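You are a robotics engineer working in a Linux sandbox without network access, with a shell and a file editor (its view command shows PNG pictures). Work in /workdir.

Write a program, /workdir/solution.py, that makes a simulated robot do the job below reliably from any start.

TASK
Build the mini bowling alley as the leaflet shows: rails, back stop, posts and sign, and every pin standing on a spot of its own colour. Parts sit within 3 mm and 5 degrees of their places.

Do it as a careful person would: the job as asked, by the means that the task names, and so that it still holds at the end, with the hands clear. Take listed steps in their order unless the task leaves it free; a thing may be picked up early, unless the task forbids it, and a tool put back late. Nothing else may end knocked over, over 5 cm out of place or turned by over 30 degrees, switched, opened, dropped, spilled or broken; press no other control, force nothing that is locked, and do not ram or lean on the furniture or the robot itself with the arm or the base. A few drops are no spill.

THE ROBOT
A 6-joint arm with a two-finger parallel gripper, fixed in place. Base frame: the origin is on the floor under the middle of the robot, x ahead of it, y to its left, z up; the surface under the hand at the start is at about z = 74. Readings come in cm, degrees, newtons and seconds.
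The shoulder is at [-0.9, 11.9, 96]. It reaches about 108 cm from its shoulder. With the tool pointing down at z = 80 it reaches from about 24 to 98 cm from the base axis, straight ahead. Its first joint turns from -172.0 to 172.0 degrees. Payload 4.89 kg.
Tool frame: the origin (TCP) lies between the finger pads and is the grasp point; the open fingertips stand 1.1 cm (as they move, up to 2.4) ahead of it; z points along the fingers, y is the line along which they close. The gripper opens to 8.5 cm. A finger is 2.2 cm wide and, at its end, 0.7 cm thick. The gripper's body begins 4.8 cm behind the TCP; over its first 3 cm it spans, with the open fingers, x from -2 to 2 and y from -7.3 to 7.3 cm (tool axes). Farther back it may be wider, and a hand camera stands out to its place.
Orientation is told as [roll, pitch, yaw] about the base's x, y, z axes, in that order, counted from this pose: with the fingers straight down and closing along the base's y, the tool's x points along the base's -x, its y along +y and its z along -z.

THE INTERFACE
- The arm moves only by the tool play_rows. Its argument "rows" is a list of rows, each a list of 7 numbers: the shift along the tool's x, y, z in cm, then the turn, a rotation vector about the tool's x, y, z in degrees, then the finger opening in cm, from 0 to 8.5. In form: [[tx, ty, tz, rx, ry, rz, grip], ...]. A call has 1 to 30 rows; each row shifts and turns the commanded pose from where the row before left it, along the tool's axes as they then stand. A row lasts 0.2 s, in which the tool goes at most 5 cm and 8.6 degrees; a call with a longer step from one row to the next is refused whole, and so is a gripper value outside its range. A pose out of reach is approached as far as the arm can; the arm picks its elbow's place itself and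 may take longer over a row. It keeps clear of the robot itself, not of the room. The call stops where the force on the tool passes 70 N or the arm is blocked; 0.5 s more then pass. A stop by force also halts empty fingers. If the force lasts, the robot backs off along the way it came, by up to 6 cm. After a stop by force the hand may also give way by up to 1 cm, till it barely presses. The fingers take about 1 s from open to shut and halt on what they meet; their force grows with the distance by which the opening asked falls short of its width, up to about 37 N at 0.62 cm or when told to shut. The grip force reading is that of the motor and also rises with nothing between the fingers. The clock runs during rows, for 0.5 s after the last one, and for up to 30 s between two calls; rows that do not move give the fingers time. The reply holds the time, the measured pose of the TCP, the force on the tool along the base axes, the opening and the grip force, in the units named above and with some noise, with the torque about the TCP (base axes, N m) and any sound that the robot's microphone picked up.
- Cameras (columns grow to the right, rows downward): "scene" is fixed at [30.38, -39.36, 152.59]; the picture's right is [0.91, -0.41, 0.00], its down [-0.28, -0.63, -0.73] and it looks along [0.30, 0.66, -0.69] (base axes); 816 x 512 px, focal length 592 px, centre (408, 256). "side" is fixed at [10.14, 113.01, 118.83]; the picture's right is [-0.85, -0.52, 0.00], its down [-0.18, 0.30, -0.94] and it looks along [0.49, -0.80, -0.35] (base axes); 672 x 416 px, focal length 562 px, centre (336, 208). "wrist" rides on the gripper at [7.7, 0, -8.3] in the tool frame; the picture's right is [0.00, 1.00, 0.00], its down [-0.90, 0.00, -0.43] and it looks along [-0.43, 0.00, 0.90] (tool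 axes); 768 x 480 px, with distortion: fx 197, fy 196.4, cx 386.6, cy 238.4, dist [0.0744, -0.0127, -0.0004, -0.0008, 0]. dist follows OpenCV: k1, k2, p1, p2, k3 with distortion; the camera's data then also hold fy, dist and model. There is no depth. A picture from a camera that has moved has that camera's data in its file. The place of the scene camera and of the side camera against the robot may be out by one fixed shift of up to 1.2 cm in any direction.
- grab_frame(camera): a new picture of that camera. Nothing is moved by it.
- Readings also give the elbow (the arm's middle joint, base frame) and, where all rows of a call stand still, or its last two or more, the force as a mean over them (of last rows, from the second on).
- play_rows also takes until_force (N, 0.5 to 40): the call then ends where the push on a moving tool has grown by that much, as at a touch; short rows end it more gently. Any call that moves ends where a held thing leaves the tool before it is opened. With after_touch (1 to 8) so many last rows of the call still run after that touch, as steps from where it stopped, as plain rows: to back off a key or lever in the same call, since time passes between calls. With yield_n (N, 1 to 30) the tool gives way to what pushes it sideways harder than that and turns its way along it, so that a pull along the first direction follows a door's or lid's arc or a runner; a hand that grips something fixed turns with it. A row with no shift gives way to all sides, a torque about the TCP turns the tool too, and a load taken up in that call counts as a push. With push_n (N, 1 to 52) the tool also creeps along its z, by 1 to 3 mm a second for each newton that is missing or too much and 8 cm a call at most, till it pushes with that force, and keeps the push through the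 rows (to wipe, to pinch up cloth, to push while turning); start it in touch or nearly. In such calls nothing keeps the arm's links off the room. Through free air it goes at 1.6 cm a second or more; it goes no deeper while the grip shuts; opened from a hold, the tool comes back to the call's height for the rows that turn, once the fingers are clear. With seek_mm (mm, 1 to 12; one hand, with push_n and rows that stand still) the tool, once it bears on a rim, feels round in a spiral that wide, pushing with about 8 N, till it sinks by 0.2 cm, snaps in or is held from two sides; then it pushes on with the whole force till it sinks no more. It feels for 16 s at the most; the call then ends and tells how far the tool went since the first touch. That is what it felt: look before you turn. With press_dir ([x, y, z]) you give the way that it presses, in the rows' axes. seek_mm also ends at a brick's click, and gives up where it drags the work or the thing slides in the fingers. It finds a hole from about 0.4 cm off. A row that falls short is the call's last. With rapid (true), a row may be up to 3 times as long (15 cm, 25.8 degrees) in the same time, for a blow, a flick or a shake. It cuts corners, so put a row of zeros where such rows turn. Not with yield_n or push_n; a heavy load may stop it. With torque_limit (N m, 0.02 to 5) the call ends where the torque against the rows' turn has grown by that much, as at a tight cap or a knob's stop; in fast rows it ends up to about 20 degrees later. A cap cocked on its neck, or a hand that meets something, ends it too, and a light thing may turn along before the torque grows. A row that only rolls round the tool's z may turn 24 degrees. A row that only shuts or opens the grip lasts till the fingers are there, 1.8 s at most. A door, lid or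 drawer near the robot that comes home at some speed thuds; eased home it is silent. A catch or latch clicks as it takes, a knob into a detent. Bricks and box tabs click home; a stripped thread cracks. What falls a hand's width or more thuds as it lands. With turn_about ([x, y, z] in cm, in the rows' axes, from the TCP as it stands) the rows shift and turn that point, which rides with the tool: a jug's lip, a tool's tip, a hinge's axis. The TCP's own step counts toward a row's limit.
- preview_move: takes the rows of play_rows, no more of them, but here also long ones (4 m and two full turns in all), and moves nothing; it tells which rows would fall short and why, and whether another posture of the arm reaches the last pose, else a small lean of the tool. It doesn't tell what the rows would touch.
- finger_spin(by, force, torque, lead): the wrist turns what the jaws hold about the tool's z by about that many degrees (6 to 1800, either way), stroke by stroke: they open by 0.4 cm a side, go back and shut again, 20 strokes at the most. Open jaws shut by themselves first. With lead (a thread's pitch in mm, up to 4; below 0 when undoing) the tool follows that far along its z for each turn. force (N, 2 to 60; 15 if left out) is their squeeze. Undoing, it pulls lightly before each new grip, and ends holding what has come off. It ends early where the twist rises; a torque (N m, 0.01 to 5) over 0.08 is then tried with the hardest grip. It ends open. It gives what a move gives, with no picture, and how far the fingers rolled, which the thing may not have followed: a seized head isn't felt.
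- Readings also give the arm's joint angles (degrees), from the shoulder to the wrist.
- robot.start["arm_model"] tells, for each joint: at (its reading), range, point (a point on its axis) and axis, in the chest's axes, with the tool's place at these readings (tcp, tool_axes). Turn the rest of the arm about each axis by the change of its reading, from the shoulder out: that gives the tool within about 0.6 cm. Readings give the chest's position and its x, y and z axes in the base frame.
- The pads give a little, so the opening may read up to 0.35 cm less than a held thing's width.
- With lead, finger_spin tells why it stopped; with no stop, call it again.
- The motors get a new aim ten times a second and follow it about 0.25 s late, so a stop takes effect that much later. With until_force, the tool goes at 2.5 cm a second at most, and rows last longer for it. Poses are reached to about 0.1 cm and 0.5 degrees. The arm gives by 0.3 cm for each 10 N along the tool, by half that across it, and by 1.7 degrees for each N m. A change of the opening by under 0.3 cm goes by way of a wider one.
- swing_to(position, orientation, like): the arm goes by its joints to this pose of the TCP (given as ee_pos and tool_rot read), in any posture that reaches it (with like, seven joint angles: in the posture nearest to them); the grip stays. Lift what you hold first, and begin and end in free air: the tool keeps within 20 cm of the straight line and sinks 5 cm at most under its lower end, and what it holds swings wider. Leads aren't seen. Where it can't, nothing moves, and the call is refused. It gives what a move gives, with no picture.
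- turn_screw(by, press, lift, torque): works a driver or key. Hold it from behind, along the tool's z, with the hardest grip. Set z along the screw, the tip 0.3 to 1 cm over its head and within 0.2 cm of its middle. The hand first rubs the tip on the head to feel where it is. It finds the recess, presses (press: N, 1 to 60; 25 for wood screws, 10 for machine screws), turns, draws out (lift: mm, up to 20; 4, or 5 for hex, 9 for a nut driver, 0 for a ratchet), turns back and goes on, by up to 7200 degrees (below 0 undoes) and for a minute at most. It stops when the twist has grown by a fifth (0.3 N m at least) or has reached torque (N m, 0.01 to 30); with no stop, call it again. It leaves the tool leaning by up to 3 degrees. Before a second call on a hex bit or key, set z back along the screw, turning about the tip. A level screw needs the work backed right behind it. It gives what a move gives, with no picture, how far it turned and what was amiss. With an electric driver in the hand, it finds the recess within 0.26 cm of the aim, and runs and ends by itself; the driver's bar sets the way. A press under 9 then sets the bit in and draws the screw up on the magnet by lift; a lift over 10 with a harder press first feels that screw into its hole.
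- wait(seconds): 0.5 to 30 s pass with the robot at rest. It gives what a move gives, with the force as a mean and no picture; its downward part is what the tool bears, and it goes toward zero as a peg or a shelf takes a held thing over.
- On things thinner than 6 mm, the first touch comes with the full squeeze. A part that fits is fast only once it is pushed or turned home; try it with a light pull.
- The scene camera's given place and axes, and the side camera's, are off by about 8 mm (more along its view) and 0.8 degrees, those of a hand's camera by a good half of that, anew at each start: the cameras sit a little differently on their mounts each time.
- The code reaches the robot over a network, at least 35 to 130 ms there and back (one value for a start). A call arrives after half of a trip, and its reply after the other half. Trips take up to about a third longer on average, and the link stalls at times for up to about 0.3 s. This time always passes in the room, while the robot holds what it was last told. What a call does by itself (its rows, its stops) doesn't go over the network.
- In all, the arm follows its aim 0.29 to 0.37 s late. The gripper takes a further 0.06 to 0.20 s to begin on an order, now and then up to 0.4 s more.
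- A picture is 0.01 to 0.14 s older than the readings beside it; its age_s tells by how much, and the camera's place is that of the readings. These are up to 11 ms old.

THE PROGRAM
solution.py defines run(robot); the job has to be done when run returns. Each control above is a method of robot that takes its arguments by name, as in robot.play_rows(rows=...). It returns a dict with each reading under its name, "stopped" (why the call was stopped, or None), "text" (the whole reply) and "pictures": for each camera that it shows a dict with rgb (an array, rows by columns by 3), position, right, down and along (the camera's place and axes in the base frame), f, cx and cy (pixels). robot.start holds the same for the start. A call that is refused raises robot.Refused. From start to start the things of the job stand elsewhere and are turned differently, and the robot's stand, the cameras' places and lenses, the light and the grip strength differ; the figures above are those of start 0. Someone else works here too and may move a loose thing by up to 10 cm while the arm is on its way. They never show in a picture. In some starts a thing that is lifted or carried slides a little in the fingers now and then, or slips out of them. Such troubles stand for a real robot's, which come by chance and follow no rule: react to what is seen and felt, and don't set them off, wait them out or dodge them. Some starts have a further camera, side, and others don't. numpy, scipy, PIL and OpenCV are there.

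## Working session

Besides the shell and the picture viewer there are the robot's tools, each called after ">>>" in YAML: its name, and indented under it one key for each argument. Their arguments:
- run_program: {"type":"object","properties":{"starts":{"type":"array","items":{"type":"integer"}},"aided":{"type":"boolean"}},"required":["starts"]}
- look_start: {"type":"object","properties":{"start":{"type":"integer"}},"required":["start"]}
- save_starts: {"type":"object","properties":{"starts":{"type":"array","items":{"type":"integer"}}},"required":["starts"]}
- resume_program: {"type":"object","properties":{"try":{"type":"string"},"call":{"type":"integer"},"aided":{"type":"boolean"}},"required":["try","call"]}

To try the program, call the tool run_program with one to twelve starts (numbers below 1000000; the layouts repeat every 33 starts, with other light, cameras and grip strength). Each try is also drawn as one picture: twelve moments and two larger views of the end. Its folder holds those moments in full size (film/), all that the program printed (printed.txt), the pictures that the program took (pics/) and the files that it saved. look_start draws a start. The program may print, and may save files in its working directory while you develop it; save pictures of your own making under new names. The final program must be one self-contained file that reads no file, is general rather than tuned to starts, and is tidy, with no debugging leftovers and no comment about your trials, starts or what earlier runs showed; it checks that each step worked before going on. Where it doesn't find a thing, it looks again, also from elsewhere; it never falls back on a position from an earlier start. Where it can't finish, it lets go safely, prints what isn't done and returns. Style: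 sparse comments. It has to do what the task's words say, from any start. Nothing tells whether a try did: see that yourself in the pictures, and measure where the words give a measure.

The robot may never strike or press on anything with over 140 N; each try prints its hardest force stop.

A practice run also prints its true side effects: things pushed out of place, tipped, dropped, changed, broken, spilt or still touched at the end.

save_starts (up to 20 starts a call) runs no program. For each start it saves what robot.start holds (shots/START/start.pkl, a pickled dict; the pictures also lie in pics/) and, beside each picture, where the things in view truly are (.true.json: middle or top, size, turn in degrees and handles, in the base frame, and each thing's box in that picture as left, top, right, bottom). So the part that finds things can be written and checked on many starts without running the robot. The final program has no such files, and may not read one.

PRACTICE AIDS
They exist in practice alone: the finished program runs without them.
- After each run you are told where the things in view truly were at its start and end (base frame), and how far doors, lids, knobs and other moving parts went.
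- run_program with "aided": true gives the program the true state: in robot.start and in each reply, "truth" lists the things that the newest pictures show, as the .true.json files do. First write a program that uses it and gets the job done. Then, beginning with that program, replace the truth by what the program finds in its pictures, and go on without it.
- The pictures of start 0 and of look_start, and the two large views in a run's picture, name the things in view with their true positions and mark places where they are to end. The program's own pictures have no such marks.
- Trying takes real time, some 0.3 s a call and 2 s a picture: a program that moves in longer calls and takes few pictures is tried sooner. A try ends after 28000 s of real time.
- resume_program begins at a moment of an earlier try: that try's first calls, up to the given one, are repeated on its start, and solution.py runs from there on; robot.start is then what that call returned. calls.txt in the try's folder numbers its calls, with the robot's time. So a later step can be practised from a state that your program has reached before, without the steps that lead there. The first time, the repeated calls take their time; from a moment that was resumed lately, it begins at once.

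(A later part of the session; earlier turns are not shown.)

```bash
cd /workdir && cat p/30_lane.py p/40_parts.py
```

```text
# ---------------------------------------------------------------- the lane

SPOTS = np.array([(4.5 * (i - (3 - row) / 2), -12.88 + 3.897 * row, 0) for row in range(4) for i in range(4 - row)])
SPOT_COLOURS = [ROWS[row] for row in range(4) for _ in range(4 - row)]
SPOT_RADIUS = 1.65
LANE_RISE = 2.3
GROOVE_X, GROOVE_MIDDLE, GROOVE_DEPTH = 9.8, 0.73, 0.9
HOLE_X, HOLE_Y, HOLE_DEPTH = 7.0, -20.0, 3.0
SLOT_Y = -16.75
LANE_BOXES = (((-11, -22, -2), (11, 22, 0)), ((-9, -21.3, 0), (9, -18.7, HOLE_DEPTH)))
SLEEVE_DEPTH = 4.05


def search_lane(view, middle, reach, cell):
    """The best match of the spots' pattern in a picture, as (score from 0 to 1, the lane's pose)."""
    steps = np.arange(-reach, reach, cell)
    points = grid(middle[0] + steps, middle[1] + steps, [middle[2]])[:, :, 0]
    chroma, clear = view.sample(view.chroma, points), view.sample(view.clear, points)
    inner = disc(1.2 / cell)
    outer = disc(2.7 / cell)
    gap = disc(2.0 / cell)
    outer -= np.pad(gap, (len(outer) - len(gap)) // 2)
    maps = {}
    for colour in ROWS:
        within, around = (cv2.filter2D(paint(chroma, colour) * clear, -1, mask / mask.sum()) for mask in (inner, outer))
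        maps[colour] = np.maximum(within - 1.5 * around, 0)
    hub, best = SPOTS.mean(0), (0.0, None)
    for angle in np.arange(0, 360, 8 * cell):
        R = turn(angle * Z)
        score = sum(shifted(maps[colour], R @ (spot - hub) / cell) for spot, colour in zip(SPOTS, SPOT_COLOURS))
        if score.max() / len(SPOTS) > best[0]:
            best = score.max() / len(SPOTS), Pose(points[peak(score)] - R @ hub, R)
    return best


def spot_pixels(view, lane, slack=0.1):
    """The indices and the pixels of the spots that show whole."""
    found = [(i, find_circle(view, spot, SPOT_RADIUS, (0.5,) * 3, slack=slack)) for i, spot in enumerate(lane.at(SPOTS))]
    found = [(i, centre) for i, centre in found if centre is not None and view.paint(SPOT_COLOURS[i], centre) > 0.5]
    return [i for i, _ in found], view.pixel(np.reshape([centre for _, centre in found], (-1, 3)))


def calibrate(views, lanes, mount):
    """Fits the camera's place on the hand and the lane's pose to the spots in several views."""
    lane = lanes[0]
    for slack in (0.35, 0.1):
        seen = [spot_pixels(view, guess, slack) for view, guess in zip(views, lanes)]

        def misses(v):
            spots = lane.varied(np.r_[v[6:9], 0, 0, v[9]]).at(SPOTS)
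            for view in views:
                view.pose = view.tool @ mount.varied(v[:6])
            return np.concatenate([(view.pixel(spots[which]) - pixels).ravel()
                                   for view, (which, pixels) in zip(views, seen)] + [0.1 * v[:6]])

        fit = least_squares(misses, np.zeros(10), loss='soft_l1', f_scale=0.3)
        error = np.sqrt(np.mean(misses(fit.x) ** 2))
        mount, lane = mount.varied(fit.x[:6]), lane.varied(np.r_[fit.x[6:9], 0, 0, fit.x[9]])
        lanes = [lane] * len(views)
    good = sum(len(which) >= 6 for which, _ in seen) >= 4 and error < 0.6
    return (mount, lane) if good else None


def track_lane(views, lane):
    """The lane's pose after a small shift on the table, or None where too few spots show."""
    for _ in range(2):
        seen = [(view, *spot_pixels(view, lane)) for view in views]
        if len({i for _, which, _ in seen for i in which}) < 4:
            return None

        def misses(v):
            spots = lane.varied([v[0], v[1], 0, 0, 0, v[2]]).at(SPOTS)
            return np.concatenate([(view.pixel(spots[which]) - pixels).ravel() for view, which, pixels in seen])

        v = least_squares(misses, np.zeros(3), loss='soft_l1', f_scale=0.3).x
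        lane = lane.varied([v[0], v[1], 0, 0, 0, v[2]])
    return lane


# ---------------------------------------------------------------- the parts

class Solid:
    """A box, rounded by a radius, that the hand keeps clear of."""

    def __init__(self, pose, low, high, radius=0.0):
        low, high = np.array(low, float), np.array(high, float)
        self.pose, self.half, self.radius = pose @ Pose((low + high) / 2), (high - low) / 2, radius

    def distance(self, points):
        q = np.abs(self.pose.local(points)) - self.half
        return norm(np.maximum(q, 0)) + np.minimum(q.max(-1), 0) - self.radius


def askew(pose):
    return angle_between(pose.z, Z) > 6


def nudge(pose, pivot, v):
    """The pose shifted by v[:3] and turned by v[3:6] about `pivot`, all in its own axes."""
    return pose @ Pose(pivot + v[:3], turn(v[3:6])) @ Pose(-pivot)


def motion_rows(points, normals, pivot):
    """How far points move along their normals with each part of a nudge."""
    return np.c_[normals, np.radians(np.cross(points - pivot, normals))]


def fit_edges(edges, views, pose, prior, pivot, spans):
    """The pose near this one that best matches a part's edges in these views, and what share of them they confirm."""
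    total = np.zeros(7)
    for span in spans:
        points, normals, offsets, clean = map(np.concatenate, zip(*(edges(view, pose, span) for view in views)))
        if clean.sum() < 12:
            return pose, 0.0
        design = np.c_[motion_rows(points, normals, pivot), np.ones(len(offsets))][clean]
        v, miss = robust_solve(design, offsets[clean], 0.05, np.r_[prior, 0.02], total)
        pose, total[:6] = nudge(pose, pivot, v), total[:6] + v[:6]
    return pose, np.sum(miss < 0.12) / len(clean)


class Rod:
    """A turned part. Its frame lies in the middle of its foot, with z along its axis."""

    def __init__(self, name, colour, outline, holds, proof, stripes=(-1, -1)):
        self.name, self.colour, self.holds, self.proof, self.stripes = name, colour, holds, proof, stripes
        self.outline = np.array(outline, float)
        self.length, self.radius = self.outline[-1, 1], self.outline[:, 0].max()
        edges = np.diff(self.outline, axis=0)
        slopes = bearing(edges) - 90
        rings = []
        for start, edge, slope, after in zip(self.outline, edges, slopes, np.r_[slopes[1:], 90]):
            rings += [(*(start + t * edge), slope) for t in np.linspace(0, 1, int(norm(edge) / 0.3) + 2)]
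            rings += [(*(start + edge), a) for a in np.arange(slope, after, 12)[1:]]
        r, h, slope = (column[:, None, None] for column in np.array(rings).T)
        around = heading(np.arange(0, 360, 7.5))
        self.skin = r * around + h * Z
        self.normals = np.cos(np.radians(slope)) * around + np.sin(np.radians(slope)) * Z

    def width(self, h):
        return 2 * np.interp(h, self.outline[1:-1, 1], self.outline[1:-1, 0])

    def plain(self, h):
        return (h < self.stripes[0]) | (h > self.stripes[1])

    def grip(self, hold, tilt):
        """The tool's pose in the part's frame, for a hand that holds it at this height and leans this far from its axis."""
        R = turn(tilt * Y) @ axes(-Z, X)
        depth = max(1.3 * np.cos(np.radians(tilt)), 1.1)
        return Pose(hold * Z - (fingertip(0) - depth) * R[:, 2], R)

    def balls(self):
        h = np.linspace(0.6 * self.radius, self.length - 0.5, 9)
        return np.c_[0 * h, 0 * h, h, np.maximum(self.width(h), self.width(h + 1)) / 2]

    def solids(self, pose):
        body = self.outline[self.outline[:, 0] > 0.9 * self.radius, 1].max()
        top = self.width(self.length - 0.6) / 2
        return [Solid(pose, 0.5 * self.radius * Z, (body - 0.4) * Z, self.radius),
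                Solid(pose, (body - 0.4) * Z, (self.length - 0.4) * Z, top + 0.05)]

    def edges(self, view, pose, span):
        """The outline's points in sight, their normals, how far out from them an edge shows, and if it is a clean one."""
        eye = pose.local(view.pose.p)
        facing = ((self.skin - eye) * self.normals).sum(-1) > 0
        rim = facing != np.roll(facing, 1, 1)
        rim[1:] |= facing[1:] != facing[:-1]
        rim &= self.plain(self.skin[..., 2])
        points, normals = self.skin[rim], self.normals[rim]
        keep = np.unique(np.round(view.pixel(pose.at(points)) / 2) @ [1e4, 1], return_index=True)[1]
        points, rays = points[keep], unit(points[keep] - eye)
        normals = unit(normals[keep] - rays * (normals[keep] * rays).sum(-1, keepdims=True))
        sight = points + 0.3 * normals - eye
        h = np.linspace(0, self.length, 18)
        crossings = eye + sight[:, None] * ((h - eye[2]) / (sight[:, 2:] + 1e-9))[..., None]
        outermost = (norm(crossings[..., :2]) > self.width(h) / 2).all(1)
        points, normals = points[outermost], normals[outermost]
        t = np.arange(-min(span, 0.9 * self.radius), span + 0.01, 0.04)
        pixels = view.pixel(pose.at(points[:, None] + normals[:, None] * t[:, None]))
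        painted = paint(sample(view.chroma, pixels), self.colour)
        rough = t[np.argmax(np.cumsum(painted - 0.5, 1), 1)]
        slope = (np.gradient(sample(view.rgb, pixels), axis=1) ** 2).sum(-1) + 1e-6
        slope *= np.exp(-((t - rough[:, None]) / 0.2) ** 2)
        inner = t < rough[:, None]
        clean = (inner.sum(1) > 2) & (rough < span - 0.1) & (np.abs(painted - inner).mean(1) < 0.2)
        seen = sample(view.clear, pixels).min(1) > 0.99
        return points[seen], normals[seen], (slope @ t / slope.sum(1))[seen], clean[seen]

    def fit(self, views, pose, prior, pivot=None):
        pivot = self.length / 2 * Z if pivot is None else pivot
        return fit_edges(self.edges, views, pose, np.r_[prior, 1e-3], pivot, (0.9, 0.6, 0.45))

    def locate_held(self, view, pose, pivot, first):
        """The pose in the fingers, in which the part may have turned a little about the pads, or None."""
        pose, support = self.fit([view], pose, (0.2, 0.08, 0.03, 0.5, 2.0), pivot)
        return pose if support > 0.5 else None

    def fit_top(self, views, pose):
        return pose, 0.0

    def cover(self, view, pose):
        """What share of the part's inside shows its colour, or None where too little of it is in sight."""
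        h = np.linspace(0.7, self.length - 0.5, 14)
        h = h[self.plain(h), None]
        across = unit(np.cross(pose.z, pose.p - view.pose.p))
        points = np.concatenate([pose.p + h * pose.z + side * 0.3 * self.width(h) * across for side in (-1, 0, 1)])
        free = view.sees(points) & (open_to(view.sample(view.chroma, points), self.colour) > 0.7)
        return np.mean(view.paint(self.colour, points[free]) > 0.5) if free.mean() > 0.35 else None

    def search(self, volume, lying, floors, least, most=12):
        h = np.linspace(0.8, self.length - 0.7, 9)
        h = h[self.plain(h) & (lying or h > self.length - 8)]
        if lying:
            model = Pose((-self.length / 2, 0, self.radius), axes(X, Z))
            ring, angles = np.array([Y, -Y]), np.arange(0, 360, 10)
        else:
            model, ring, angles = Pose(), heading(np.arange(0, 360, 60)), [0]
        around = (h[:, None] * Z + ring[:, None] * (self.width(h)[:, None] / 2 + 0.9)).reshape(-1, 3)
        beyond = np.array([self.length + 1.0, -1.0][:1 + lying])[:, None] * Z
        points = model.at(np.r_[h[:, None] * Z, around, beyond])
        weights = np.r_[np.full(len(h), 1 / len(h)), np.full(len(around), -0.5 / len(around)), np.full(len(beyond), -0.1)]
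        return [(score, pose @ model) for score, pose in
                itertools.islice(volume.search(points, weights, angles, floors, least, apart=1.7), most)]


class Pin(Rod):
    RINGS = np.array([2.55, 3.05, 3.45, 3.8, 4.3])

    def fit_top(self, views, pose):
        """The pose of a standing pin, told by its flat top, and how well the views agree on it."""
        top = pose.at((self.length - 0.03) * Z)
        found = [(view, find_circle(view, top, 0.885, (0.5, 0.35, 0.25, 0.25), least=0.6))
                 for view in views if angle_between(view.pose.p - top, Z) < 60]
        shifts = np.array([centre - top for view, centre in found if centre is not None and norm(centre - top) < 0.9
                           and strength(view.sample(view.chroma, centre), self.colour) > 0.12])
        if len(shifts) == 0:
            return pose, 0.0
        misses = norm(shifts - np.median(shifts, 0))
        if np.sum(misses < 0.15) < max(min(len(views), 2), len(shifts) / 2):
            return pose, 0.0
        return pose.moved(shifts[misses < 0.15].mean(0)), 1 - np.minimum(misses, 0.3).mean()

    def locate_held(self, view, pose, pivot, first):
        """The pose in the fingers, told by the two white rings, or None. Small turns are left to the touch and to a later look."""
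        pitches, scores = np.arange(-100, 100, 0.5), []
        for pitch in pitches:
            guess = nudge(pose, pivot, np.r_[0, 0, 0, pitch * Y])
            around = heading(bearing(guess.local(view.pose.p)) + np.arange(-40, 41, 10))
            colours = view.sample(view.rgb, guess.at(self.radius * around + self.RINGS[:, None, None] * Z))
            white = np.log(colours.min(-1) + 8).mean(1)
            scores.append(white[1::2].min() - white[::2].mean() - np.ptp(white[::2]) / 3)
        scores = np.array(scores)
        if scores[np.abs(pitches) < 7].max() > max(0.08, 0.6 * scores.max()):
            return pose
        return nudge(pose, pivot, np.r_[0, 0, 0, pitches[np.argmax(scores)] * Y]) if scores.max() > 0.2 else None


Grip = namedtuple('Grip', 'liking entry tool gauge opening')


class Panel:
    """A cardboard part. Its frame lies in the middle of its lower edge, with x along it and z up."""
    FLUTE, GAUGE = 0.765, 0.48

    def __init__(self, name, top_line, ends, crests, travel, push, slack, holds, slots=(), thickness=0.3):
        self.name, self.top_line, self.holds, self.thickness = name, np.array(top_line, float), holds, thickness
        self.half, self.height = self.top_line[-1, 0], self.top_line[0, 1]
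        self.ends, self.travel, self.push, self.slack = np.array(ends), travel, push, slack
        self.crests = np.interp(np.arange(max(crests) + 1), list(crests), list(crests.values()))
        corners, stretches = np.r_[self.top_line, [(self.half, 0), (-self.half, 0)], self.top_line[:1]], []
        for a, b in [*zip(corners, corners[1:]), *np.array(slots)]:
            run = unit(b - a) * min(norm(b - a) - 0.6, 2.3)
            count = int(norm(b - a) / (3.5 if a[1] == b[1] else 1.4)) + 1
            stretches += [(middle, run) for middle in np.linspace(a + 0.7 * run, b - 0.7 * run, count)]
        self.outline, self.runs = np.insert(stretches, 1, 0, axis=-1).swapaxes(0, 1)

    def top(self, s, w=0.0):
        s, w = np.broadcast_arrays(s, w)
        return np.stack([s, w, np.interp(s, *self.top_line.T)], -1)

    def balls(self):
        top = self.top(np.linspace(-self.half, self.half, int(self.half) + 2))
        return np.c_[np.r_[top, top * [1, 1, 0] + 0.3 * Z], np.full(2 * len(top), self.thickness / 2 + 0.15)]

    def solids(self, pose):
        spans = zip(self.top_line, self.top_line[1:])
        return [Solid(pose, (a[0], 0, 0), (b[0], 0, max(a[1], b[1])), self.thickness / 2) for a, b in spans]

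    def flat(self, pose):
< truncated lines 291-325 >
... self.half + np.array([0.9, 1.8])).ravel()))
        weights = np.r_[np.full(16, 1 / 16), np.full(len(beside), -0.7 / len(beside)), np.full(4, -1 / 16)]
        angles = np.arange(0, 180 if self.height == self.top_line[-1, 1] else 360, 36 / self.half) if angles is None else angles
        for score, pose in speckle.search(np.r_[on, beside, beyond], weights, angles, TABLE + np.arange(0, top, 0.4), least):
            yield score, pose @ model

    def search_flat(self, lines, roll, angles, floors):
        """Yields (score, pose) where the two long edges show."""
        model = Pose(R=turn(roll * X))
        top = self.top(np.linspace(0.5 - self.half, self.half - 0.5, 16))
        beyond = self.top(np.outer([-1, 1], self.half + np.array([0.9, 1.8])).ravel())
        points = np.r_[top, top * X, top[::2] * [1, 1, 0.3], top[1::2] * [1, 1, 0.7], beyond, beyond * X]
        weights = np.repeat([1 / 32, -1 / 16, -1 / 40], [32, 16, 8])
        for score, pose in lines.search(model.at(points), weights, angles, floors, 0.05):
            yield score, pose @ model

    def edges(self, view, pose, span):
        """The outline's stretches in sight, their normals, how far out from them an edge shows, and if it is a clean one."""
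        eye = pose.local(view.pose.p)
        normals = unit(np.cross(self.runs, self.outline - eye)) * np.sign(eye[1])
        t = np.arange(-span - 0.3, span + 0.31, 0.06)
        stretches = self.outline[:, None] + self.runs[:, None] * np.linspace(-0.46, 0.46, 12)[:, None]
        pixels = view.pixel(pose.at(stretches[:, None] + (normals[:, None] * t[:, None])[:, :, None]))
        slope = uniform_filter1d(norm(np.gradient(tones(sample(view.rgb, pixels)).mean(2), axis=1)), 5, axis=1)
        best = np.argmax(np.minimum(slope, 0.05) * np.exp(-(t / (span + 0.2)) ** 2) + 0.01 * slope, 1)
        weight = slope ** 2 * (np.abs(t - t[best, None]) < 0.26) + 1e-14
        clean = slope[np.arange(len(best)), best] > 0.004 + 1.5 * np.percentile(slope, 20, axis=1)
        seen = (sample(view.clear, pixels).min((1, 2)) > 0.99) & (np.abs(unit(self.outline - eye)[:, 1]) > 0.2)
        return self.outline[seen], normals[seen], (weight @ t / weight.sum(1))[seen], clean[seen]

    def fit_face(self, views, pose):
        """The pose near this one that best matches the outline, and how well that and the face's colour confirm it."""
        def sight(view):
            rays = pose.local(view.pose.p) - self.outline
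            return view.sees(pose.at(self.outline)) @ (np.minimum(np.abs(unit(rays)[:, 1]), 0.5) / norm(rays))

        def fit(guess):
            return fit_edges(self.edges, views, guess, (1, 1, 1, 15, 3, 3), self.top(0.0) / 2, (0.8, 0.5, 0.35, 0.35))

        views = sorted(views, key=sight)[-6:]
        pose, support = fit(pose)
        if support > 0.45:
            pose, support = max((fit(pose @ Pose(shift * X)) for shift in (0, -1.4, 1.4)), key=lambda found: found[1])
        face = pose.at(self.top(np.linspace(2.5 - self.half, self.half - 2.5, 14))[:, None] * grid([1], [1], [0.25, 0.5, 0.75])[0])
        fitting = np.concatenate([self.coloured(view, face)[view.sees(face)] for view in views])
        return pose, support * fitting.sum() / max(len(fitting), 60)

    def coloured(self, view, points):
        return view.paint('wood', points) > 0.5

    def sightings(self, view, pose, span):
        """Places along the top edge, and how far across from them the flutes show."""
        s = np.arange(self.ends[0] + 0.2, self.ends[1] - 0.2, self.FLUTE / 8)
        w = np.arange(-span - 0.3, span + 0.31, 0.05)
        pixels = view.pixel(pose.at(self.top(s[:, None], w)))
        light = np.sqrt(sample(view.rgb, pixels)[..., 0] + 8)
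        seen = cv2.erode(sample(view.clear, pixels).min(1)[:, None], np.ones((9, 1))) > 0.99
        ripple = (light - cv2.blur(light, (1, 8))) * seen * np.exp(-2j * np.pi * s / self.FLUTE)[:, None]
        found = []
        for i in range(0, len(s) - 32, 12):
            window = np.hanning(34)[1:-1] * seen[i:i + 32, 0]
            energy = np.abs(window @ ripple[i:i + 32] / 16) ** 2
            middle = np.argmax(np.convolve(energy, np.ones(7), 'same'))
            near = np.abs(w - w[middle]) < 0.33
            if window.sum() > 14 and abs(w[middle]) <= span and energy[near].mean() > 0.002 + 3 * np.median(energy[~near]):
                found.append((s[i + 16], energy[near] @ w[near] / energy[near].sum()))
        return np.reshape(found, (-1, 2)).T

    def line_up(self, view, pose, spans):
        """The pose moved across and turned to match the top edge in a view from straight over it, or None."""
        for span in spans:
            s, w = self.sightings(view, pose, span)
            if len(s) < 4:
                return None
            v, miss = robust_solve(np.c_[np.ones(len(s)), np.radians(s)], w, 0.05, (2, 10), (0, 0))
            pose = pose.varied([0, v[0], 0, 0, 0, v[1]])
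        return pose if np.median(miss) < 0.08 else None

    def edge_points(self):
        return self.top(np.arange(*self.ends, self.FLUTE / 8)[:, None], np.array([-0.08, 0, 0.08]))

    def crests_shown(self, view, pose, options):
        """For each option of a nudge, how much brighter each flute's crest is than the troughs on its two sides."""
        points = self.top(np.add.outer(self.crests, self.FLUTE * np.array([-0.5, 0, 0.5]))[..., None], np.array([-0.07, 0.07]))
        pixels = view.pixel(pose.at(nudged(points, self.top(0.0), options)))
        light = np.sqrt(sample(view.rgb[..., 0], pixels) + 8).mean(-1)
        return (light[..., 1:2] - light[..., ::2]) * (sample(view.clear, pixels[..., 1, :, :]) > 0.99)

    def ends_shown(self, view, pose, options):
        """For each option of a nudge, how much more the top edge stands out just within its ends than just beyond them."""
        along = self.ends[:, None] + np.outer([-1, 1], np.linspace(-0.7, 0.7, 14))
        points = pose.at(nudged(self.top(along[..., None], np.array([-0.4, 0.4, -0.1, 0, 0.1])), self.top(0.0), options))
        colours = np.sqrt(view.sample(view.rgb, points) + 8)
        beside = np.linspace(colours[..., :1, :], colours[..., 1:2, :], 5)
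        unlike = norm(colours[..., 2:, :] - beside).min(0).mean(-1)
        within, beyond = unlike[..., :6].mean(-1), unlike[..., -6:].mean(-1)
        return ((within - beyond) / (within + beyond + 0.5) * view.sees(points).all((-2, -1))).mean(-1)

    def locate(self, views, pose):
        """The pose that matches the top edge in views from straight over it, or None.

        The flutes fix it but for whole periods, which the ends then tell.
        """
        pose, pivot, found = Pose(pose.p, axes(Z, pose.x)), self.top(0.0), []
        sights = sorted(((view, self.line_up(view, pose, (0.5,)) or pose) for view in views), key=lambda sight: sight[0].pose.p @ pose.x)
        if (sights[-1][0].pose.p - sights[0][0].pose.p) @ pose.x < 4:
            return None

        def match(options):
            return np.mean([self.crests_shown(*sight, options) for sight in sights], (0, 2, 3)) - (options[:, 3] / 30) ** 2

        def likeness(options):
            return alike(*(flutes(view, frame.at(nudged(self.edge_points(), pivot, options))) for view, frame in (sights[0], sights[-1])))

        for rise in (-1.1, 0, 1.1):
            v, best = climb(match, np.arange(-0.33, 0.34, 0.13), [0], rise + np.arange(-0.49, 0.5, 0.14), np.arange(-6, 6.1, 10 / self.half))
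            options = v + np.outer(np.arange(-4, 5), [self.FLUTE, 0, 0, 0])
            crests = np.mean([np.clip(3 * self.crests_shown(*sight, options).min(-1) / max(best, 1), 0, 1) for sight in sights], (0, 2))
            ends = np.mean([self.ends_shown(*sight, options) for sight in sights], 0)
            found += zip(crests + ends / 6 - norm(options[:, :3] * (0.5, 0, 1)) / 80, options)
        merit, v = max(found, key=lambda option: option[0])
        around = np.array([-1, 0, 1])
        v = climb(match, v[0] + 0.05 * around, [0], v[2] + 0.08 * around, v[3] + 3 / self.half * around)[0]
        v, best = climb(likeness, v[:1], [0], v[2] + 0.1 * around, v[3] + 7 / self.half * around)
        return nudge(sights[0][1], pivot, np.r_[v[:3], v[3] * Y]) if merit > 0.8 and best > 0.7 else None

    def locate_held(self, view, pose, pivot, first):
        """The pose in the fingers, or None. `first` is the view and the pose from when the part was gripped."""
        first_view, first_pose = first
        pivot = np.r_[first_pose.local(first_view.pose.p)[0], pivot[1:]]
        edge = first_pose.local((self.line_up(first_view, first_pose, (0.4,)) or first_pose).at(self.edge_points()))
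        edge = edge[(np.abs(edge[:, 0, 0] - pivot[0]) < 8) & first_view.sees(first_pose.at(edge)).all(1)]
        if len(edge) < 24:
            return None
        pattern = flutes(first_view, first_pose.at(edge))

        def likeness(options):
            return alike(pattern, flutes(view, pose.at(nudged(edge, pivot, options)))) - (options / (3, 3, 30, 60)) ** 2 @ np.ones(4)

        along = np.arange(-0.2, 0.21, 0.1)
        v, best = climb(likeness, along, (-0.04, 0, 0.04), np.arange(-0.3, 0.31, 0.1), (-1.5, 0, 1.5))
        if best < 0.8:
            v, best = climb(likeness, along, (v[1], v[1] + 0.02), np.arange(-3.6, 1.5, 0.12), np.arange(-10, 10.1, 2.5))
        return nudge(pose, pivot, np.r_[v[0], 0, v[2], 0, v[3], 0]) if best > 0.5 else None


class BackStop(Panel):
    def coloured(self, view, points):
        return ~super().coloured(view, points) & (view.sample(view.rgb, points).max(-1) < np.median(view.rgb[::8, ::8]))


class Sign(Panel):
    """Where the sign lies flat, it is told by the white frame on its face and taken by its upper and lower edge."""
    MIDDLE, FRAME = 2.75 * Z, np.array([5.85, 0, 2.4])

    def flat_grips(self, pose):
        grips = []
        for side, lean, along in itertools.product((-1, 1), (0, -15, 15, -30, 30, -42, 42), (0, -2.5, 2.5)):
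            R = turn(lean * Z) @ axes(-np.sign(pose.y[2]) * Y, side * X)
            back = fingertip(self.height) + (1.1 * abs(R[0, 2]) - 0.55) / abs(R[1, 2])
            tool = Pose(self.MIDDLE + along * X - back * R[:, 2], R)
            grips.append(Grip(-abs(lean) / 100 - abs(along) / 20, tool, tool, self.height - 0.1, self.height + 1.4))
        return grips

    def edges(self, view, pose, span):
        """The frame's points in sight, their normals, how far out from them its line shows, and if it is a clean one."""
        eye, along = pose.local(view.pose.p), np.linspace(-0.85, 0.85, 17)
        frame = np.array([(side, 0, t) for side in (-1, 1) for t in along[::2]] + [(t, 0, side) for side in (-1, 1) for t in along])
        points, normals = self.MIDDLE + self.FRAME * frame + 0.18 * np.sign(eye[1]) * Y, np.trunc(frame)
        t = np.arange(-span - 0.24, span + 0.25, 0.03)
        pixels = view.pixel(pose.at(points[:, None] + normals[:, None] * t[:, None]))
        light = np.sqrt(sample(view.rgb[..., 0], pixels) + 8)
        ridge = light[:, 8:-8] - np.maximum(light[:, :-16], light[:, 16:])
        weight = np.maximum(ridge - 0.6 * ridge.max(1, keepdims=True), 1e-9)
        normals[:, 1] = ((points - eye) * normals).sum(1) / (eye - points)[:, 1]
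        seen = sample(view.clear, pixels).min(1) > 0.99
        return points[seen], normals[seen], (weight @ t[8:-8] / weight.sum(1))[seen], ridge.max(1)[seen] > 0.5

    def fit_face(self, views, pose):
        """The sleeves, which end short of the upper edge, tell which way up the sign lies."""
        views = [view for view in nearest_views(views, pose.at(self.MIDDLE), 10) if abs(unit(pose.local(view.pose.p))[1]) > 0.4][:6]
        if len(views) < 2:
            return pose, 0.0
        pose, support = fit_edges(self.edges, views, pose, (1, 1, 1, 10, 10, 10), self.MIDDLE, (0.9, 0.6, 0.4, 0.25))
        probes = pose.at(grid([-7, 7], [0], [0.4, 1.8, 3.7, 5.1]))
        colours = np.array([view.sample(view.rgb, probes) for view in views])
        lower, _, upper = norm(np.diff(colours, axis=-2)).mean((0, 1, 2))
        return pose if upper > lower else nudge(pose, self.MIDDLE, np.r_[0, 0, 0, 180 * Y]), support

    def locate_held(self, view, pose, pivot, first):
        if abs(pose.local(view.pose.p)[1]) < 2:
            return super().locate_held(view, pose, pivot, first)
        pose, support = fit_edges(self.edges, [view], pose, (0.5, 0.3, 0.03, 1, 0.3, 3), self.MIDDLE, (0.9, 0.6, 0.4, 0.25))
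        return pose if support > 0.6 else None


def nudged(points, pivot, options):
    """The points for each option of a shift and a pitch."""
    moved = (points - pivot).reshape(-1, 3) @ turn(-options[:, 3:] * Y) + pivot + options[:, None, :3]
    return moved.reshape(-1, *points.shape)


def flutes(view, points):
    """The fine pattern along rows of points, and where it is in sight."""
    pixels = view.pixel(points)
    light = np.sqrt(sample(view.rgb[..., 0], pixels) + 8)
    return light - uniform_filter1d(light, 8, axis=-2), uniform_filter1d(sample(view.clear, pixels), 9, axis=-2) > 0.99


def alike(a, b):
    seen = a[1] & b[1]
    both, first, second = ((p * q * seen).sum((-2, -1)) for p, q in ((a[0], b[0]), (a[0], a[0]), (b[0], b[0])))
    return both / np.sqrt(first * second + 1e-6) * (seen.mean((-2, -1)) > 0.5)


def climb(merit, *ranges):
    """The option of highest merit on a grid, refined, and its merit."""
    options = grid(*ranges).reshape(-1, len(ranges))
    around = grid(*([0] if len(r) < 2 else (r[1] - r[0]) * np.arange(-1, 2) for r in ranges)).reshape(-1, len(ranges))
    for fineness in (0.5, 0.5, 0.25, 0.25, 0.1, 0):
        merits = merit(options)
        options = options[np.argmax(merits)] + fineness * around
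    return options[0], merits.max()


PIN_OUTLINE = [(0, 0), (1.3, 0), (1.43, 0.15), (1.48, 4.0), (1.42, 4.6), (1.27, 5.2), (1.03, 5.85), (0.82, 6.4),
               (0.74, 6.85), (0.74, 7.25), (0.9, 7.27), (0.9, 8.4), (0.82, 8.5), (0, 8.5)]
PINS = {colour: Pin(colour + ' pin', colour, PIN_OUTLINE, holds=(7.9, 1.6), proof=0.35, stripes=(2.3, 4.3)) for colour in ROWS}
POST = Rod('post', 'wood', [(0, 0), (0.4, 0), (0.5, 0.15), (0.5, 13.35), (0.4, 13.5), (0, 13.5)], holds=(10.8, 12.4, 8.8),
           proof=0.7)
RAIL = Panel('rail', [(-19.2, 6.1), (-6.7, 6.1), (2.9, 3.1), (19.2, 3.1)], ends=(-19.24, 18.6),
             crests={0: -16.42, 13: -6.48, 26: 3.1, 46: 18.42}, travel=GROOVE_DEPTH, push=5, slack=(0.27, 0.35, 0.25),
             holds=(-5.0, -7.8, 4.5), slots=[[(-17.6, 3.6), (-17.6, 5.7)]])
BACK_STOP = BackStop('back stop', [(-11.4, 8.2), (11.4, 8.2)], ends=(-10.98, 10.98), crests={0: -10.72, 28: 10.72}, travel=5.3,
                     push=14, slack=(0.2, 0.45, 0.25), holds=(0.0, -3.5, 3.5),
                     slots=[[(x, 0.4), (x, 2.5)] for x in (-GROOVE_X, GROOVE_X)])
SIGN = Sign('sign', [(-7.8, 5.5), (7.8, 5.5)], ends=(-6.24, 6.24), crests={0: -5.64, 15: 5.64}, travel=SLEEVE_DEPTH, push=5,
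            slack=(0.35, 0.35, 0.4), holds=(0.0, -3.0, 3.0), thickness=1.6)
```

```bash
cd /workdir && sed -n 205,250p p/40_parts.py; cat p/50_find.py
```

```text
        return np.c_[np.r_[top, top * [1, 1, 0] + 0.3 * Z], np.full(2 * len(top), self.thickness / 2 + 0.15)]

    def solids(self, pose):
        spans = zip(self.top_line, self.top_line[1:])
        return [Solid(pose, (a[0], 0, 0), (b[0], 0, max(a[1], b[1])), self.thickness / 2) for a, b in spans]

    def flat(self, pose):
        return pose.z[2] < 0.33

    def grips(self, pose):
        """The ways to take the part, in its frame. If it leans, the hand meets it at `entry` and rolls it up on its lower edge."""
        if self.flat(pose):
            return self.flat_grips(pose)
        if not askew(pose):
            tools = [(0.1 * (depth - side), Pose(self.top(self.holds[0]) - depth * Z, axes(-Z, side * X)))
                     for side, depth in itertools.product((-1, 1), (0.1, 1.0))]
            return [Grip(liking, tool, tool, self.GAUGE, self.GAUGE + 1.5) for liking, tool in tools]
        grips = []
        for side, s, slant, bite in itertools.product((-1, 1), self.holds, (0, 15, 30, 42, 52), (1.8, 1.0)):
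            top, tangent = self.top(s), np.tan(np.radians(slant))
            tool = Pose(top - min(top[2] - 3.9, 0.1) * Z, axes(-Z, side * X))
            R = turn(-np.sign(pose.y[2]) * slant * X) @ tool.R
            entry = Pose(top - bite / 2 * np.hypot(1, tangent) * Z + (bite / 2 - fingertip(0)) * R[:, 2], R)
            liking = 0.3 * (bite - 1.8) - (slant / 90) ** 2 - 0.02 * abs(s - self.holds[0]) - 0.1 * side
            grips.append(Grip(liking, entry, tool, self.GAUGE, self.GAUGE + 0.9 + bite * tangent))
        return grips

    def flat_grips(self, pose):
        grips = []
        for side, s in itertools.product((-1, 1), self.holds):
            width, R = self.top(s)[2], axes(-np.sign(pose.y[2]) * Y, side * X)
            opening = min(width + 1.2, 8.5)
            tool = Pose(np.array([s, 0, width / 2]) + (self.thickness / 2 - fingertip(opening)) * R[:, 2], R)
            grips += [Grip(-abs(s) / 50, tool, tool, width - 0.1, opening)] * (width in self.top_line[:, 1])
        return grips

    def search(self, speckle, least, roll=0, angles=None, top=2.5):
        """Yields (score, pose) where the flutes of the top edge show."""
        model = Pose(R=turn(roll * X))
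        on = model.at(self.top(np.linspace(0.5 - self.half, self.half - 0.5, 16)))
        beside = np.r_[on[::3] + 1.6 * Y, on[1::3] - 1.6 * Y]
        beyond = model.at(self.top(np.outer([-1, 1], self.half + np.array([0.9, 1.8])).ravel()))
        weights = np.r_[np.full(16, 1 / 16), np.full(len(beside), -0.7 / len(beside)), np.full(4, -1 / 16)]
        angles = np.arange(0, 180 if self.height == self.top_line[-1, 1] else 360, 36 / self.half) if angles is None else angles
        for score, pose in speckle.search(np.r_[on, beside, beyond], weights, angles, TABLE + np.arange(0, top, 0.4), least):
            yield score, pose @ model


# ---------------------------------------------------------------- finding things

STAND_HEIGHT = 5.5
TABLE_PATCH, LANE_PATCH = (84, 132), (64, 96)
FACE_PROOF = 0.62


class Thing:
    def __init__(self, kind, pose):
        self.kind, self.pose, self.place = kind, pose, None
        self.moves, self.rechecked = 0, False

    @property
    def balls(self):
        balls = self.kind.balls()
        return np.c_[self.pose.at(balls[:, :3]), balls[:, 3]]

    @property
    def middle(self):
        return self.balls[:, :3].mean(0)

    @property
    def upright(self):
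        return self.pose.z[2] > 0.9

    @property
    def floor(self):
        return self.pose.p[2] if self.upright else self.pose.at([2 * Z, self.kind.holds[0] * Z])[:, 2].min() - self.kind.radius

    def touches(self, other):
        if norm(self.pose.p - other.pose.p) > 30:
            return False
        balls = self.balls
        return min((solid.distance(balls[:, :3]) - balls[:, 3]).min() for solid in other.kind.solids(other.pose)) < 0.3

    def overlaps(self, other):
        return min(solid.distance(self.balls[:, :3]).min() for solid in other.kind.solids(other.pose)) < 0.2


def fit_at_rest(views, thing, leeway=0.05):
    """A rod refitted as it stands or lies on its floor, and what share of its outline the views confirm."""
    views = nearest_views(views, thing.middle)
    if not views:
        return thing.pose, 0.0
    if thing.upright:
        pose, support = thing.kind.fit_top(views, thing.pose)
        if not support:
            pose, support = thing.kind.fit(views, thing.pose, (2, 2, leeway, 5 * leeway, 5 * leeway))
            return max((pose, support), thing.kind.fit_top(views, pose), key=lambda fit: fit[1])
        return pose, support
    return thing.kind.fit(views, Pose(thing.pose.p, axes(thing.pose.z, Z)), (leeway, 2, 2, 20, 10 * leeway))


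def has_gone(views, thing, least=0.45):
    views = nearest_views(views, thing.middle)
    if thing.upright and thing.kind.fit_top(views, thing.pose)[1]:
        return False
    covers = [thing.kind.cover(view, thing.pose) for view in views]
    covers = [cover for cover in covers if cover is not None]
    return bool(covers) and np.percentile(covers, 70) < least


def off_the_spots(view, lane, colour):
    weight = view.clear * open_to(view.chroma, colour)
    for spot in lane.at(SPOTS[np.array(SPOT_COLOURS) == colour]):
        rim = spot + (SPOT_RADIUS + 0.1) * heading(np.arange(0, 360, 20))
        if view.pose.local(rim)[:, 2].min() > 2:
            cv2.fillConvexPoly(weight, np.round(view.pixel(rim)).astype(np.int32), 0)
    return weight


def search_rods(views, lane, frame, size, kind, count, others):
    """Up to `count` rods of a kind, standing or lying in a patch of the table, apart from these other things."""
    floors = [TABLE, MAT, lane.p[2]]
    volume = Volume(views, lambda view: paint(view.chroma, kind.colour), frame, size,
                    lambda view: off_the_spots(view, lane, kind.colour))
    guesses = kind.search(volume, False, floors, 0.4) + kind.search(volume, True, floors, 0.45)
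    rivals = []
    for _, guess in sorted(guesses, key=lambda guess: -guess[0]):
        rough = Thing(kind, guess)
        if sum(support > 0.6 for support, _ in rivals) >= 4 * count \
                or any(rough.overlaps(thing) for support, thing in rivals if support > 0.6):
            continue
        poses = [guess] if rough.upright else [guess, guess @ Pose(kind.length * Z, turn(180 * X))]
        for pose, floor in itertools.product(poses, floors):
            thing = Thing(kind, pose.moved((floor - rough.floor) * Z))
            if len(nearest_views(views, thing.middle)) > 1 and abs(floor - rough.floor) < 1.5:
                thing.pose, support = fit_at_rest(views, thing)
                rivals.append((support, thing))
    found = []
    for support, thing in sorted(rivals, key=lambda rival: -rival[0]):
        if len(found) < count and support > 0.36 and not has_gone(views, thing) \
                and not any(thing.overlaps(other) for other in found + others):
            loose, better = fit_at_rest(views, thing, leeway=0.5)
            found.append(Thing(kind, loose if better > support + 0.08 else thing.pose))
    return found


def update_pins(views, lane, frame, size, things):
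    """The things, with their pins refitted, dropped where they have gone, and added to from a patch of the table."""
    sure, doubtful = [], []
    for thing in things:
        if thing.kind in PINS.values() and len(nearest_views(views, thing.middle)) > 1:
            pose, support = fit_at_rest(views, thing)
            if support < 0.4:
                doubtful += [] if has_gone(views, thing) else [thing]
                continue
            thing.pose = pose
        sure.append(thing)
    for colour, kind in PINS.items():
        lacking = SPOT_COLOURS.count(colour) - sum(thing.kind is kind for thing in sure)
        if lacking:
            found = search_rods(views, lane, frame, size, kind, lacking, sure)
            found += [thing for thing in doubtful if thing.kind is kind and not any(map(thing.overlaps, found))]
            sure += found[:lacking]
    return sure


def find_posts(views, wood, lane, count, others, fixtures):
    """Up to `count` posts, standing or else lying, apart from these other things."""
    found = []
    for lying, floors, least, proof in ((False, [MAT, lane.p[2]], 0.55, 0.3), (True, [TABLE, MAT, MAT + 0.8], 0.35, 0.6)):
        guesses = POST.search(wood, lying, floors, least, most=50) if len(found) < count else []
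        fits = [fit_at_rest(views, Thing(POST, pose), 0.6 if lying else 0.05) for _, pose in guesses]
        for pose, support in sorted(fits, key=lambda fit: -fit[1]):
            post = Thing(POST, pose)
            if len(found) < count and support > proof and not any(map(post.overlaps, found + others)) \
                    and all(solid.distance(post.middle) > 0 for solid in fixtures):
                found.append(post)
    return found


def find_racks(wood, known):
    """The low wooden racks on the mat, as solids, apart from these known ones."""
    cells = grid(*map(np.arange, wood.shape), [0])[:, :, 0] * wood.CELL
    found = wood.level(MAT + 1.6) > 0.38
    points = wood.frame.at(cells[found] + (MAT + 0.9) * Z)
    found[found] = np.min([solid.distance(points) for solid in known], 0) > 0.7
    boxes = [(cells[box][0, 0], cells[box][-1, -1]) for box in find_objects(label(found)[0])]
    return [Solid(wood.frame, low + MAT * Z, high + (MAT + 2.4) * Z, 0.2) for low, high in boxes if 0.5 < norm(high - low) < 14]


def distinct(guesses, count, others):
    """The first `count` of these panels that are not just another reading of an earlier one or of these other things."""
    found = []
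    for thing in guesses:
        gaps = [solid.distance(thing.balls[:, :3]) for other in found + others for solid in other.kind.solids(other.pose)]
        if len(found) < count and (not gaps or np.mean(np.min(gaps, 0) < 1.5) < 0.4):
            found.append(thing)
    return found


def find_standing(speckle, kind, count, others):
    return distinct([Thing(kind, pose) for _, pose in itertools.islice(kind.search(speckle, 0.45), 8)], count, others)


def find_fallen(views, speckle, lane, kind, count, others):
    """Up to `count` panels of a kind in any pose, told by their outline. The likelier headings are tried first."""
    fits = []
    for yaw in 90 * (kind is RAIL) + np.array([0, 25, -25, 50, -50, 77, -77]):
        angles = yaw + np.add.outer([0, 180] if kind is RAIL else [0], np.arange(-13, 13.1, 24 / kind.half)).ravel()
        lines = Volume(views, lambda view: view.lines(lane.R @ heading(yaw)), lane, LANE_PATCH)
        searches = [kind.search(speckle, 0.2, roll, angles, top=3.7) for roll in range(-60, 61, 15)]
        searches += [kind.search_flat(lines, roll, angles, floors) for roll in (-90, -76, 76, 90)
                     for floors in ([TABLE + 0.2, MAT + 0.2], [76.0, 76.4, 76.8], np.arange(78.4, 82.1, 0.4))]
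        fits += [kind.fit_face(views, pose) for search in searches for _, pose in itertools.islice(search, 3)]
        good = [Thing(kind, pose) for pose, support in sorted(fits, key=lambda fit: -fit[1]) if support > FACE_PROOF]
        found = distinct(good, count, others)
        found += find_standing(speckle, kind, count - len(found), others + found)
        if len(found) == count:
            break
    return found


def find_sign(views, frame, size):
    volume = Volume(views, lambda view: paint(view.chroma, 'teal'), frame, size)
    face = grid(np.linspace(-5.5, 5.5, 6), [0], [0.5, 1.2, 4.0, 4.7]).reshape(-1, 3)
    weights, around = np.r_[np.full(24, 1 / 24), np.full(24, -0.3 / 24)], SIGN.MIDDLE + (face - SIGN.MIDDLE) * [1.3, 1, 2.4]
    fits = []
    for roll in (90, 60, 35):
        model = Pose(0.8 * Z, turn(roll * X))
        guesses = volume.search(model.at(np.r_[face, around]), weights, np.arange(0, 360, 4), np.arange(TABLE, 81, 0.8), 0.3)
        fits += [SIGN.fit_face(views, pose @ model) for _, pose in itertools.islice(guesses, 1)]
    pose, support = max(fits, key=lambda fit: fit[1], default=(None, 0))
    if support > FACE_PROOF and angle_between(pose.z, Z) > 15:
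        return [Thing(SIGN, pose)]
    for _, pose in volume.search(np.r_[face, face[::2] + 2 * Y, face[1::2] - 2 * Y], weights, np.arange(0, 180, 4),
                                 [TABLE, MAT, frame.p[2]], 0.1):
        return [Thing(SIGN, pose)]
    return []


def surface_points(views):
    """Points in space from the features that neighbouring views share."""
    sift, features, points = cv2.SIFT_create(500), [], []
    for view in views:
        grey = cv2.cvtColor(view.rgb, cv2.COLOR_RGB2GRAY).astype(np.uint8)
        keys, looks = sift.detectAndCompute(grey, (view.clear * 255).astype(np.uint8))
        if len(keys) > 5:
            features.append((view.pose.p, view.ray([key.pt for key in keys]), looks))
    for (a, rays_a, looks_a), (b, rays_b, looks_b) in itertools.combinations(features, 2):
        for best, second in cv2.BFMatcher().knnMatch(looks_a, looks_b, k=2) if norm(a - b) < 24 else []:
            rays = np.array([rays_a[best.queryIdx], rays_b[best.trainIdx]])
            if best.distance < 0.8 * second.distance and angle_between(*rays) > 8:
                point, miss = meet(np.array([a, b]), rays)
                if miss[0] < 0.08 and (point - a) @ rays[0] > 5:
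                    points.append(point)
    return np.reshape(points, (-1, 3))


def find_leaflet(views):
    """The leaflet's frame (x along its foot, y into it, z up its face) and its half width, or None."""
    points = surface_points(views)
    points = points[(points[:, 2] > TABLE + 8) & (points[:, 2] < TABLE + 30)]
    if len(points) < 30:
        return None
    trios = points[np.random.default_rng(0).integers(len(points), size=(400, 3))]
    normals = unit(np.cross(trios[:, 1] - trios[:, 0], trios[:, 2] - trios[:, 0]))
    near = np.abs(((points - trios[:, :1]) * normals[:, None]).sum(-1)) < 0.4
    face = points[near[np.argmax(near.sum(1) * (np.abs(normals[:, 2]) < 0.8) * (norm(normals) > 0.5))]]
    if len(face) < 30:
        return None
    normal = np.linalg.svd(face - face.mean(0), full_matrices=False)[2][2]
    normal *= np.sign(normal @ (face.mean(0) - views[0].pose.p))
    along = unit(np.cross(normal, Z))
    frame = Pose(face.mean(0), axes(np.cross(along, normal), along))
    low, high = np.percentile(frame.local(face)[:, 0], [1, 99])
    return frame @ Pose([(low + high) / 2, 0, (TABLE - frame.p[2]) / frame.z[2]]), (high - low) / 2 + 1.3


def find_stand_end(views, level, start):
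    """Where the wooden stand ends beyond one end of the leaflet; a wide guess where it does not show."""
    along = start + np.sign(start) * np.arange(0, 12, 0.1)
    points = level.at(grid(along, [5, 7, 9], [STAND_HEIGHT])[:, :, 0])
    for view in nearest_views(views, points[50, 1]):
        if level.local(view.pose.p)[0] / start > 1 and view.sees(points).all():
            wood = np.median(np.maximum(strength(view.sample(view.chroma, points), 'wood'), 0), 1)
            inner, outer = wood[5:20].mean(), np.median(wood[-25:])
            if inner > outer + 0.12:
                return along[np.argmax(np.cumsum(wood - (inner + outer) / 2))]
    return along[85]
```

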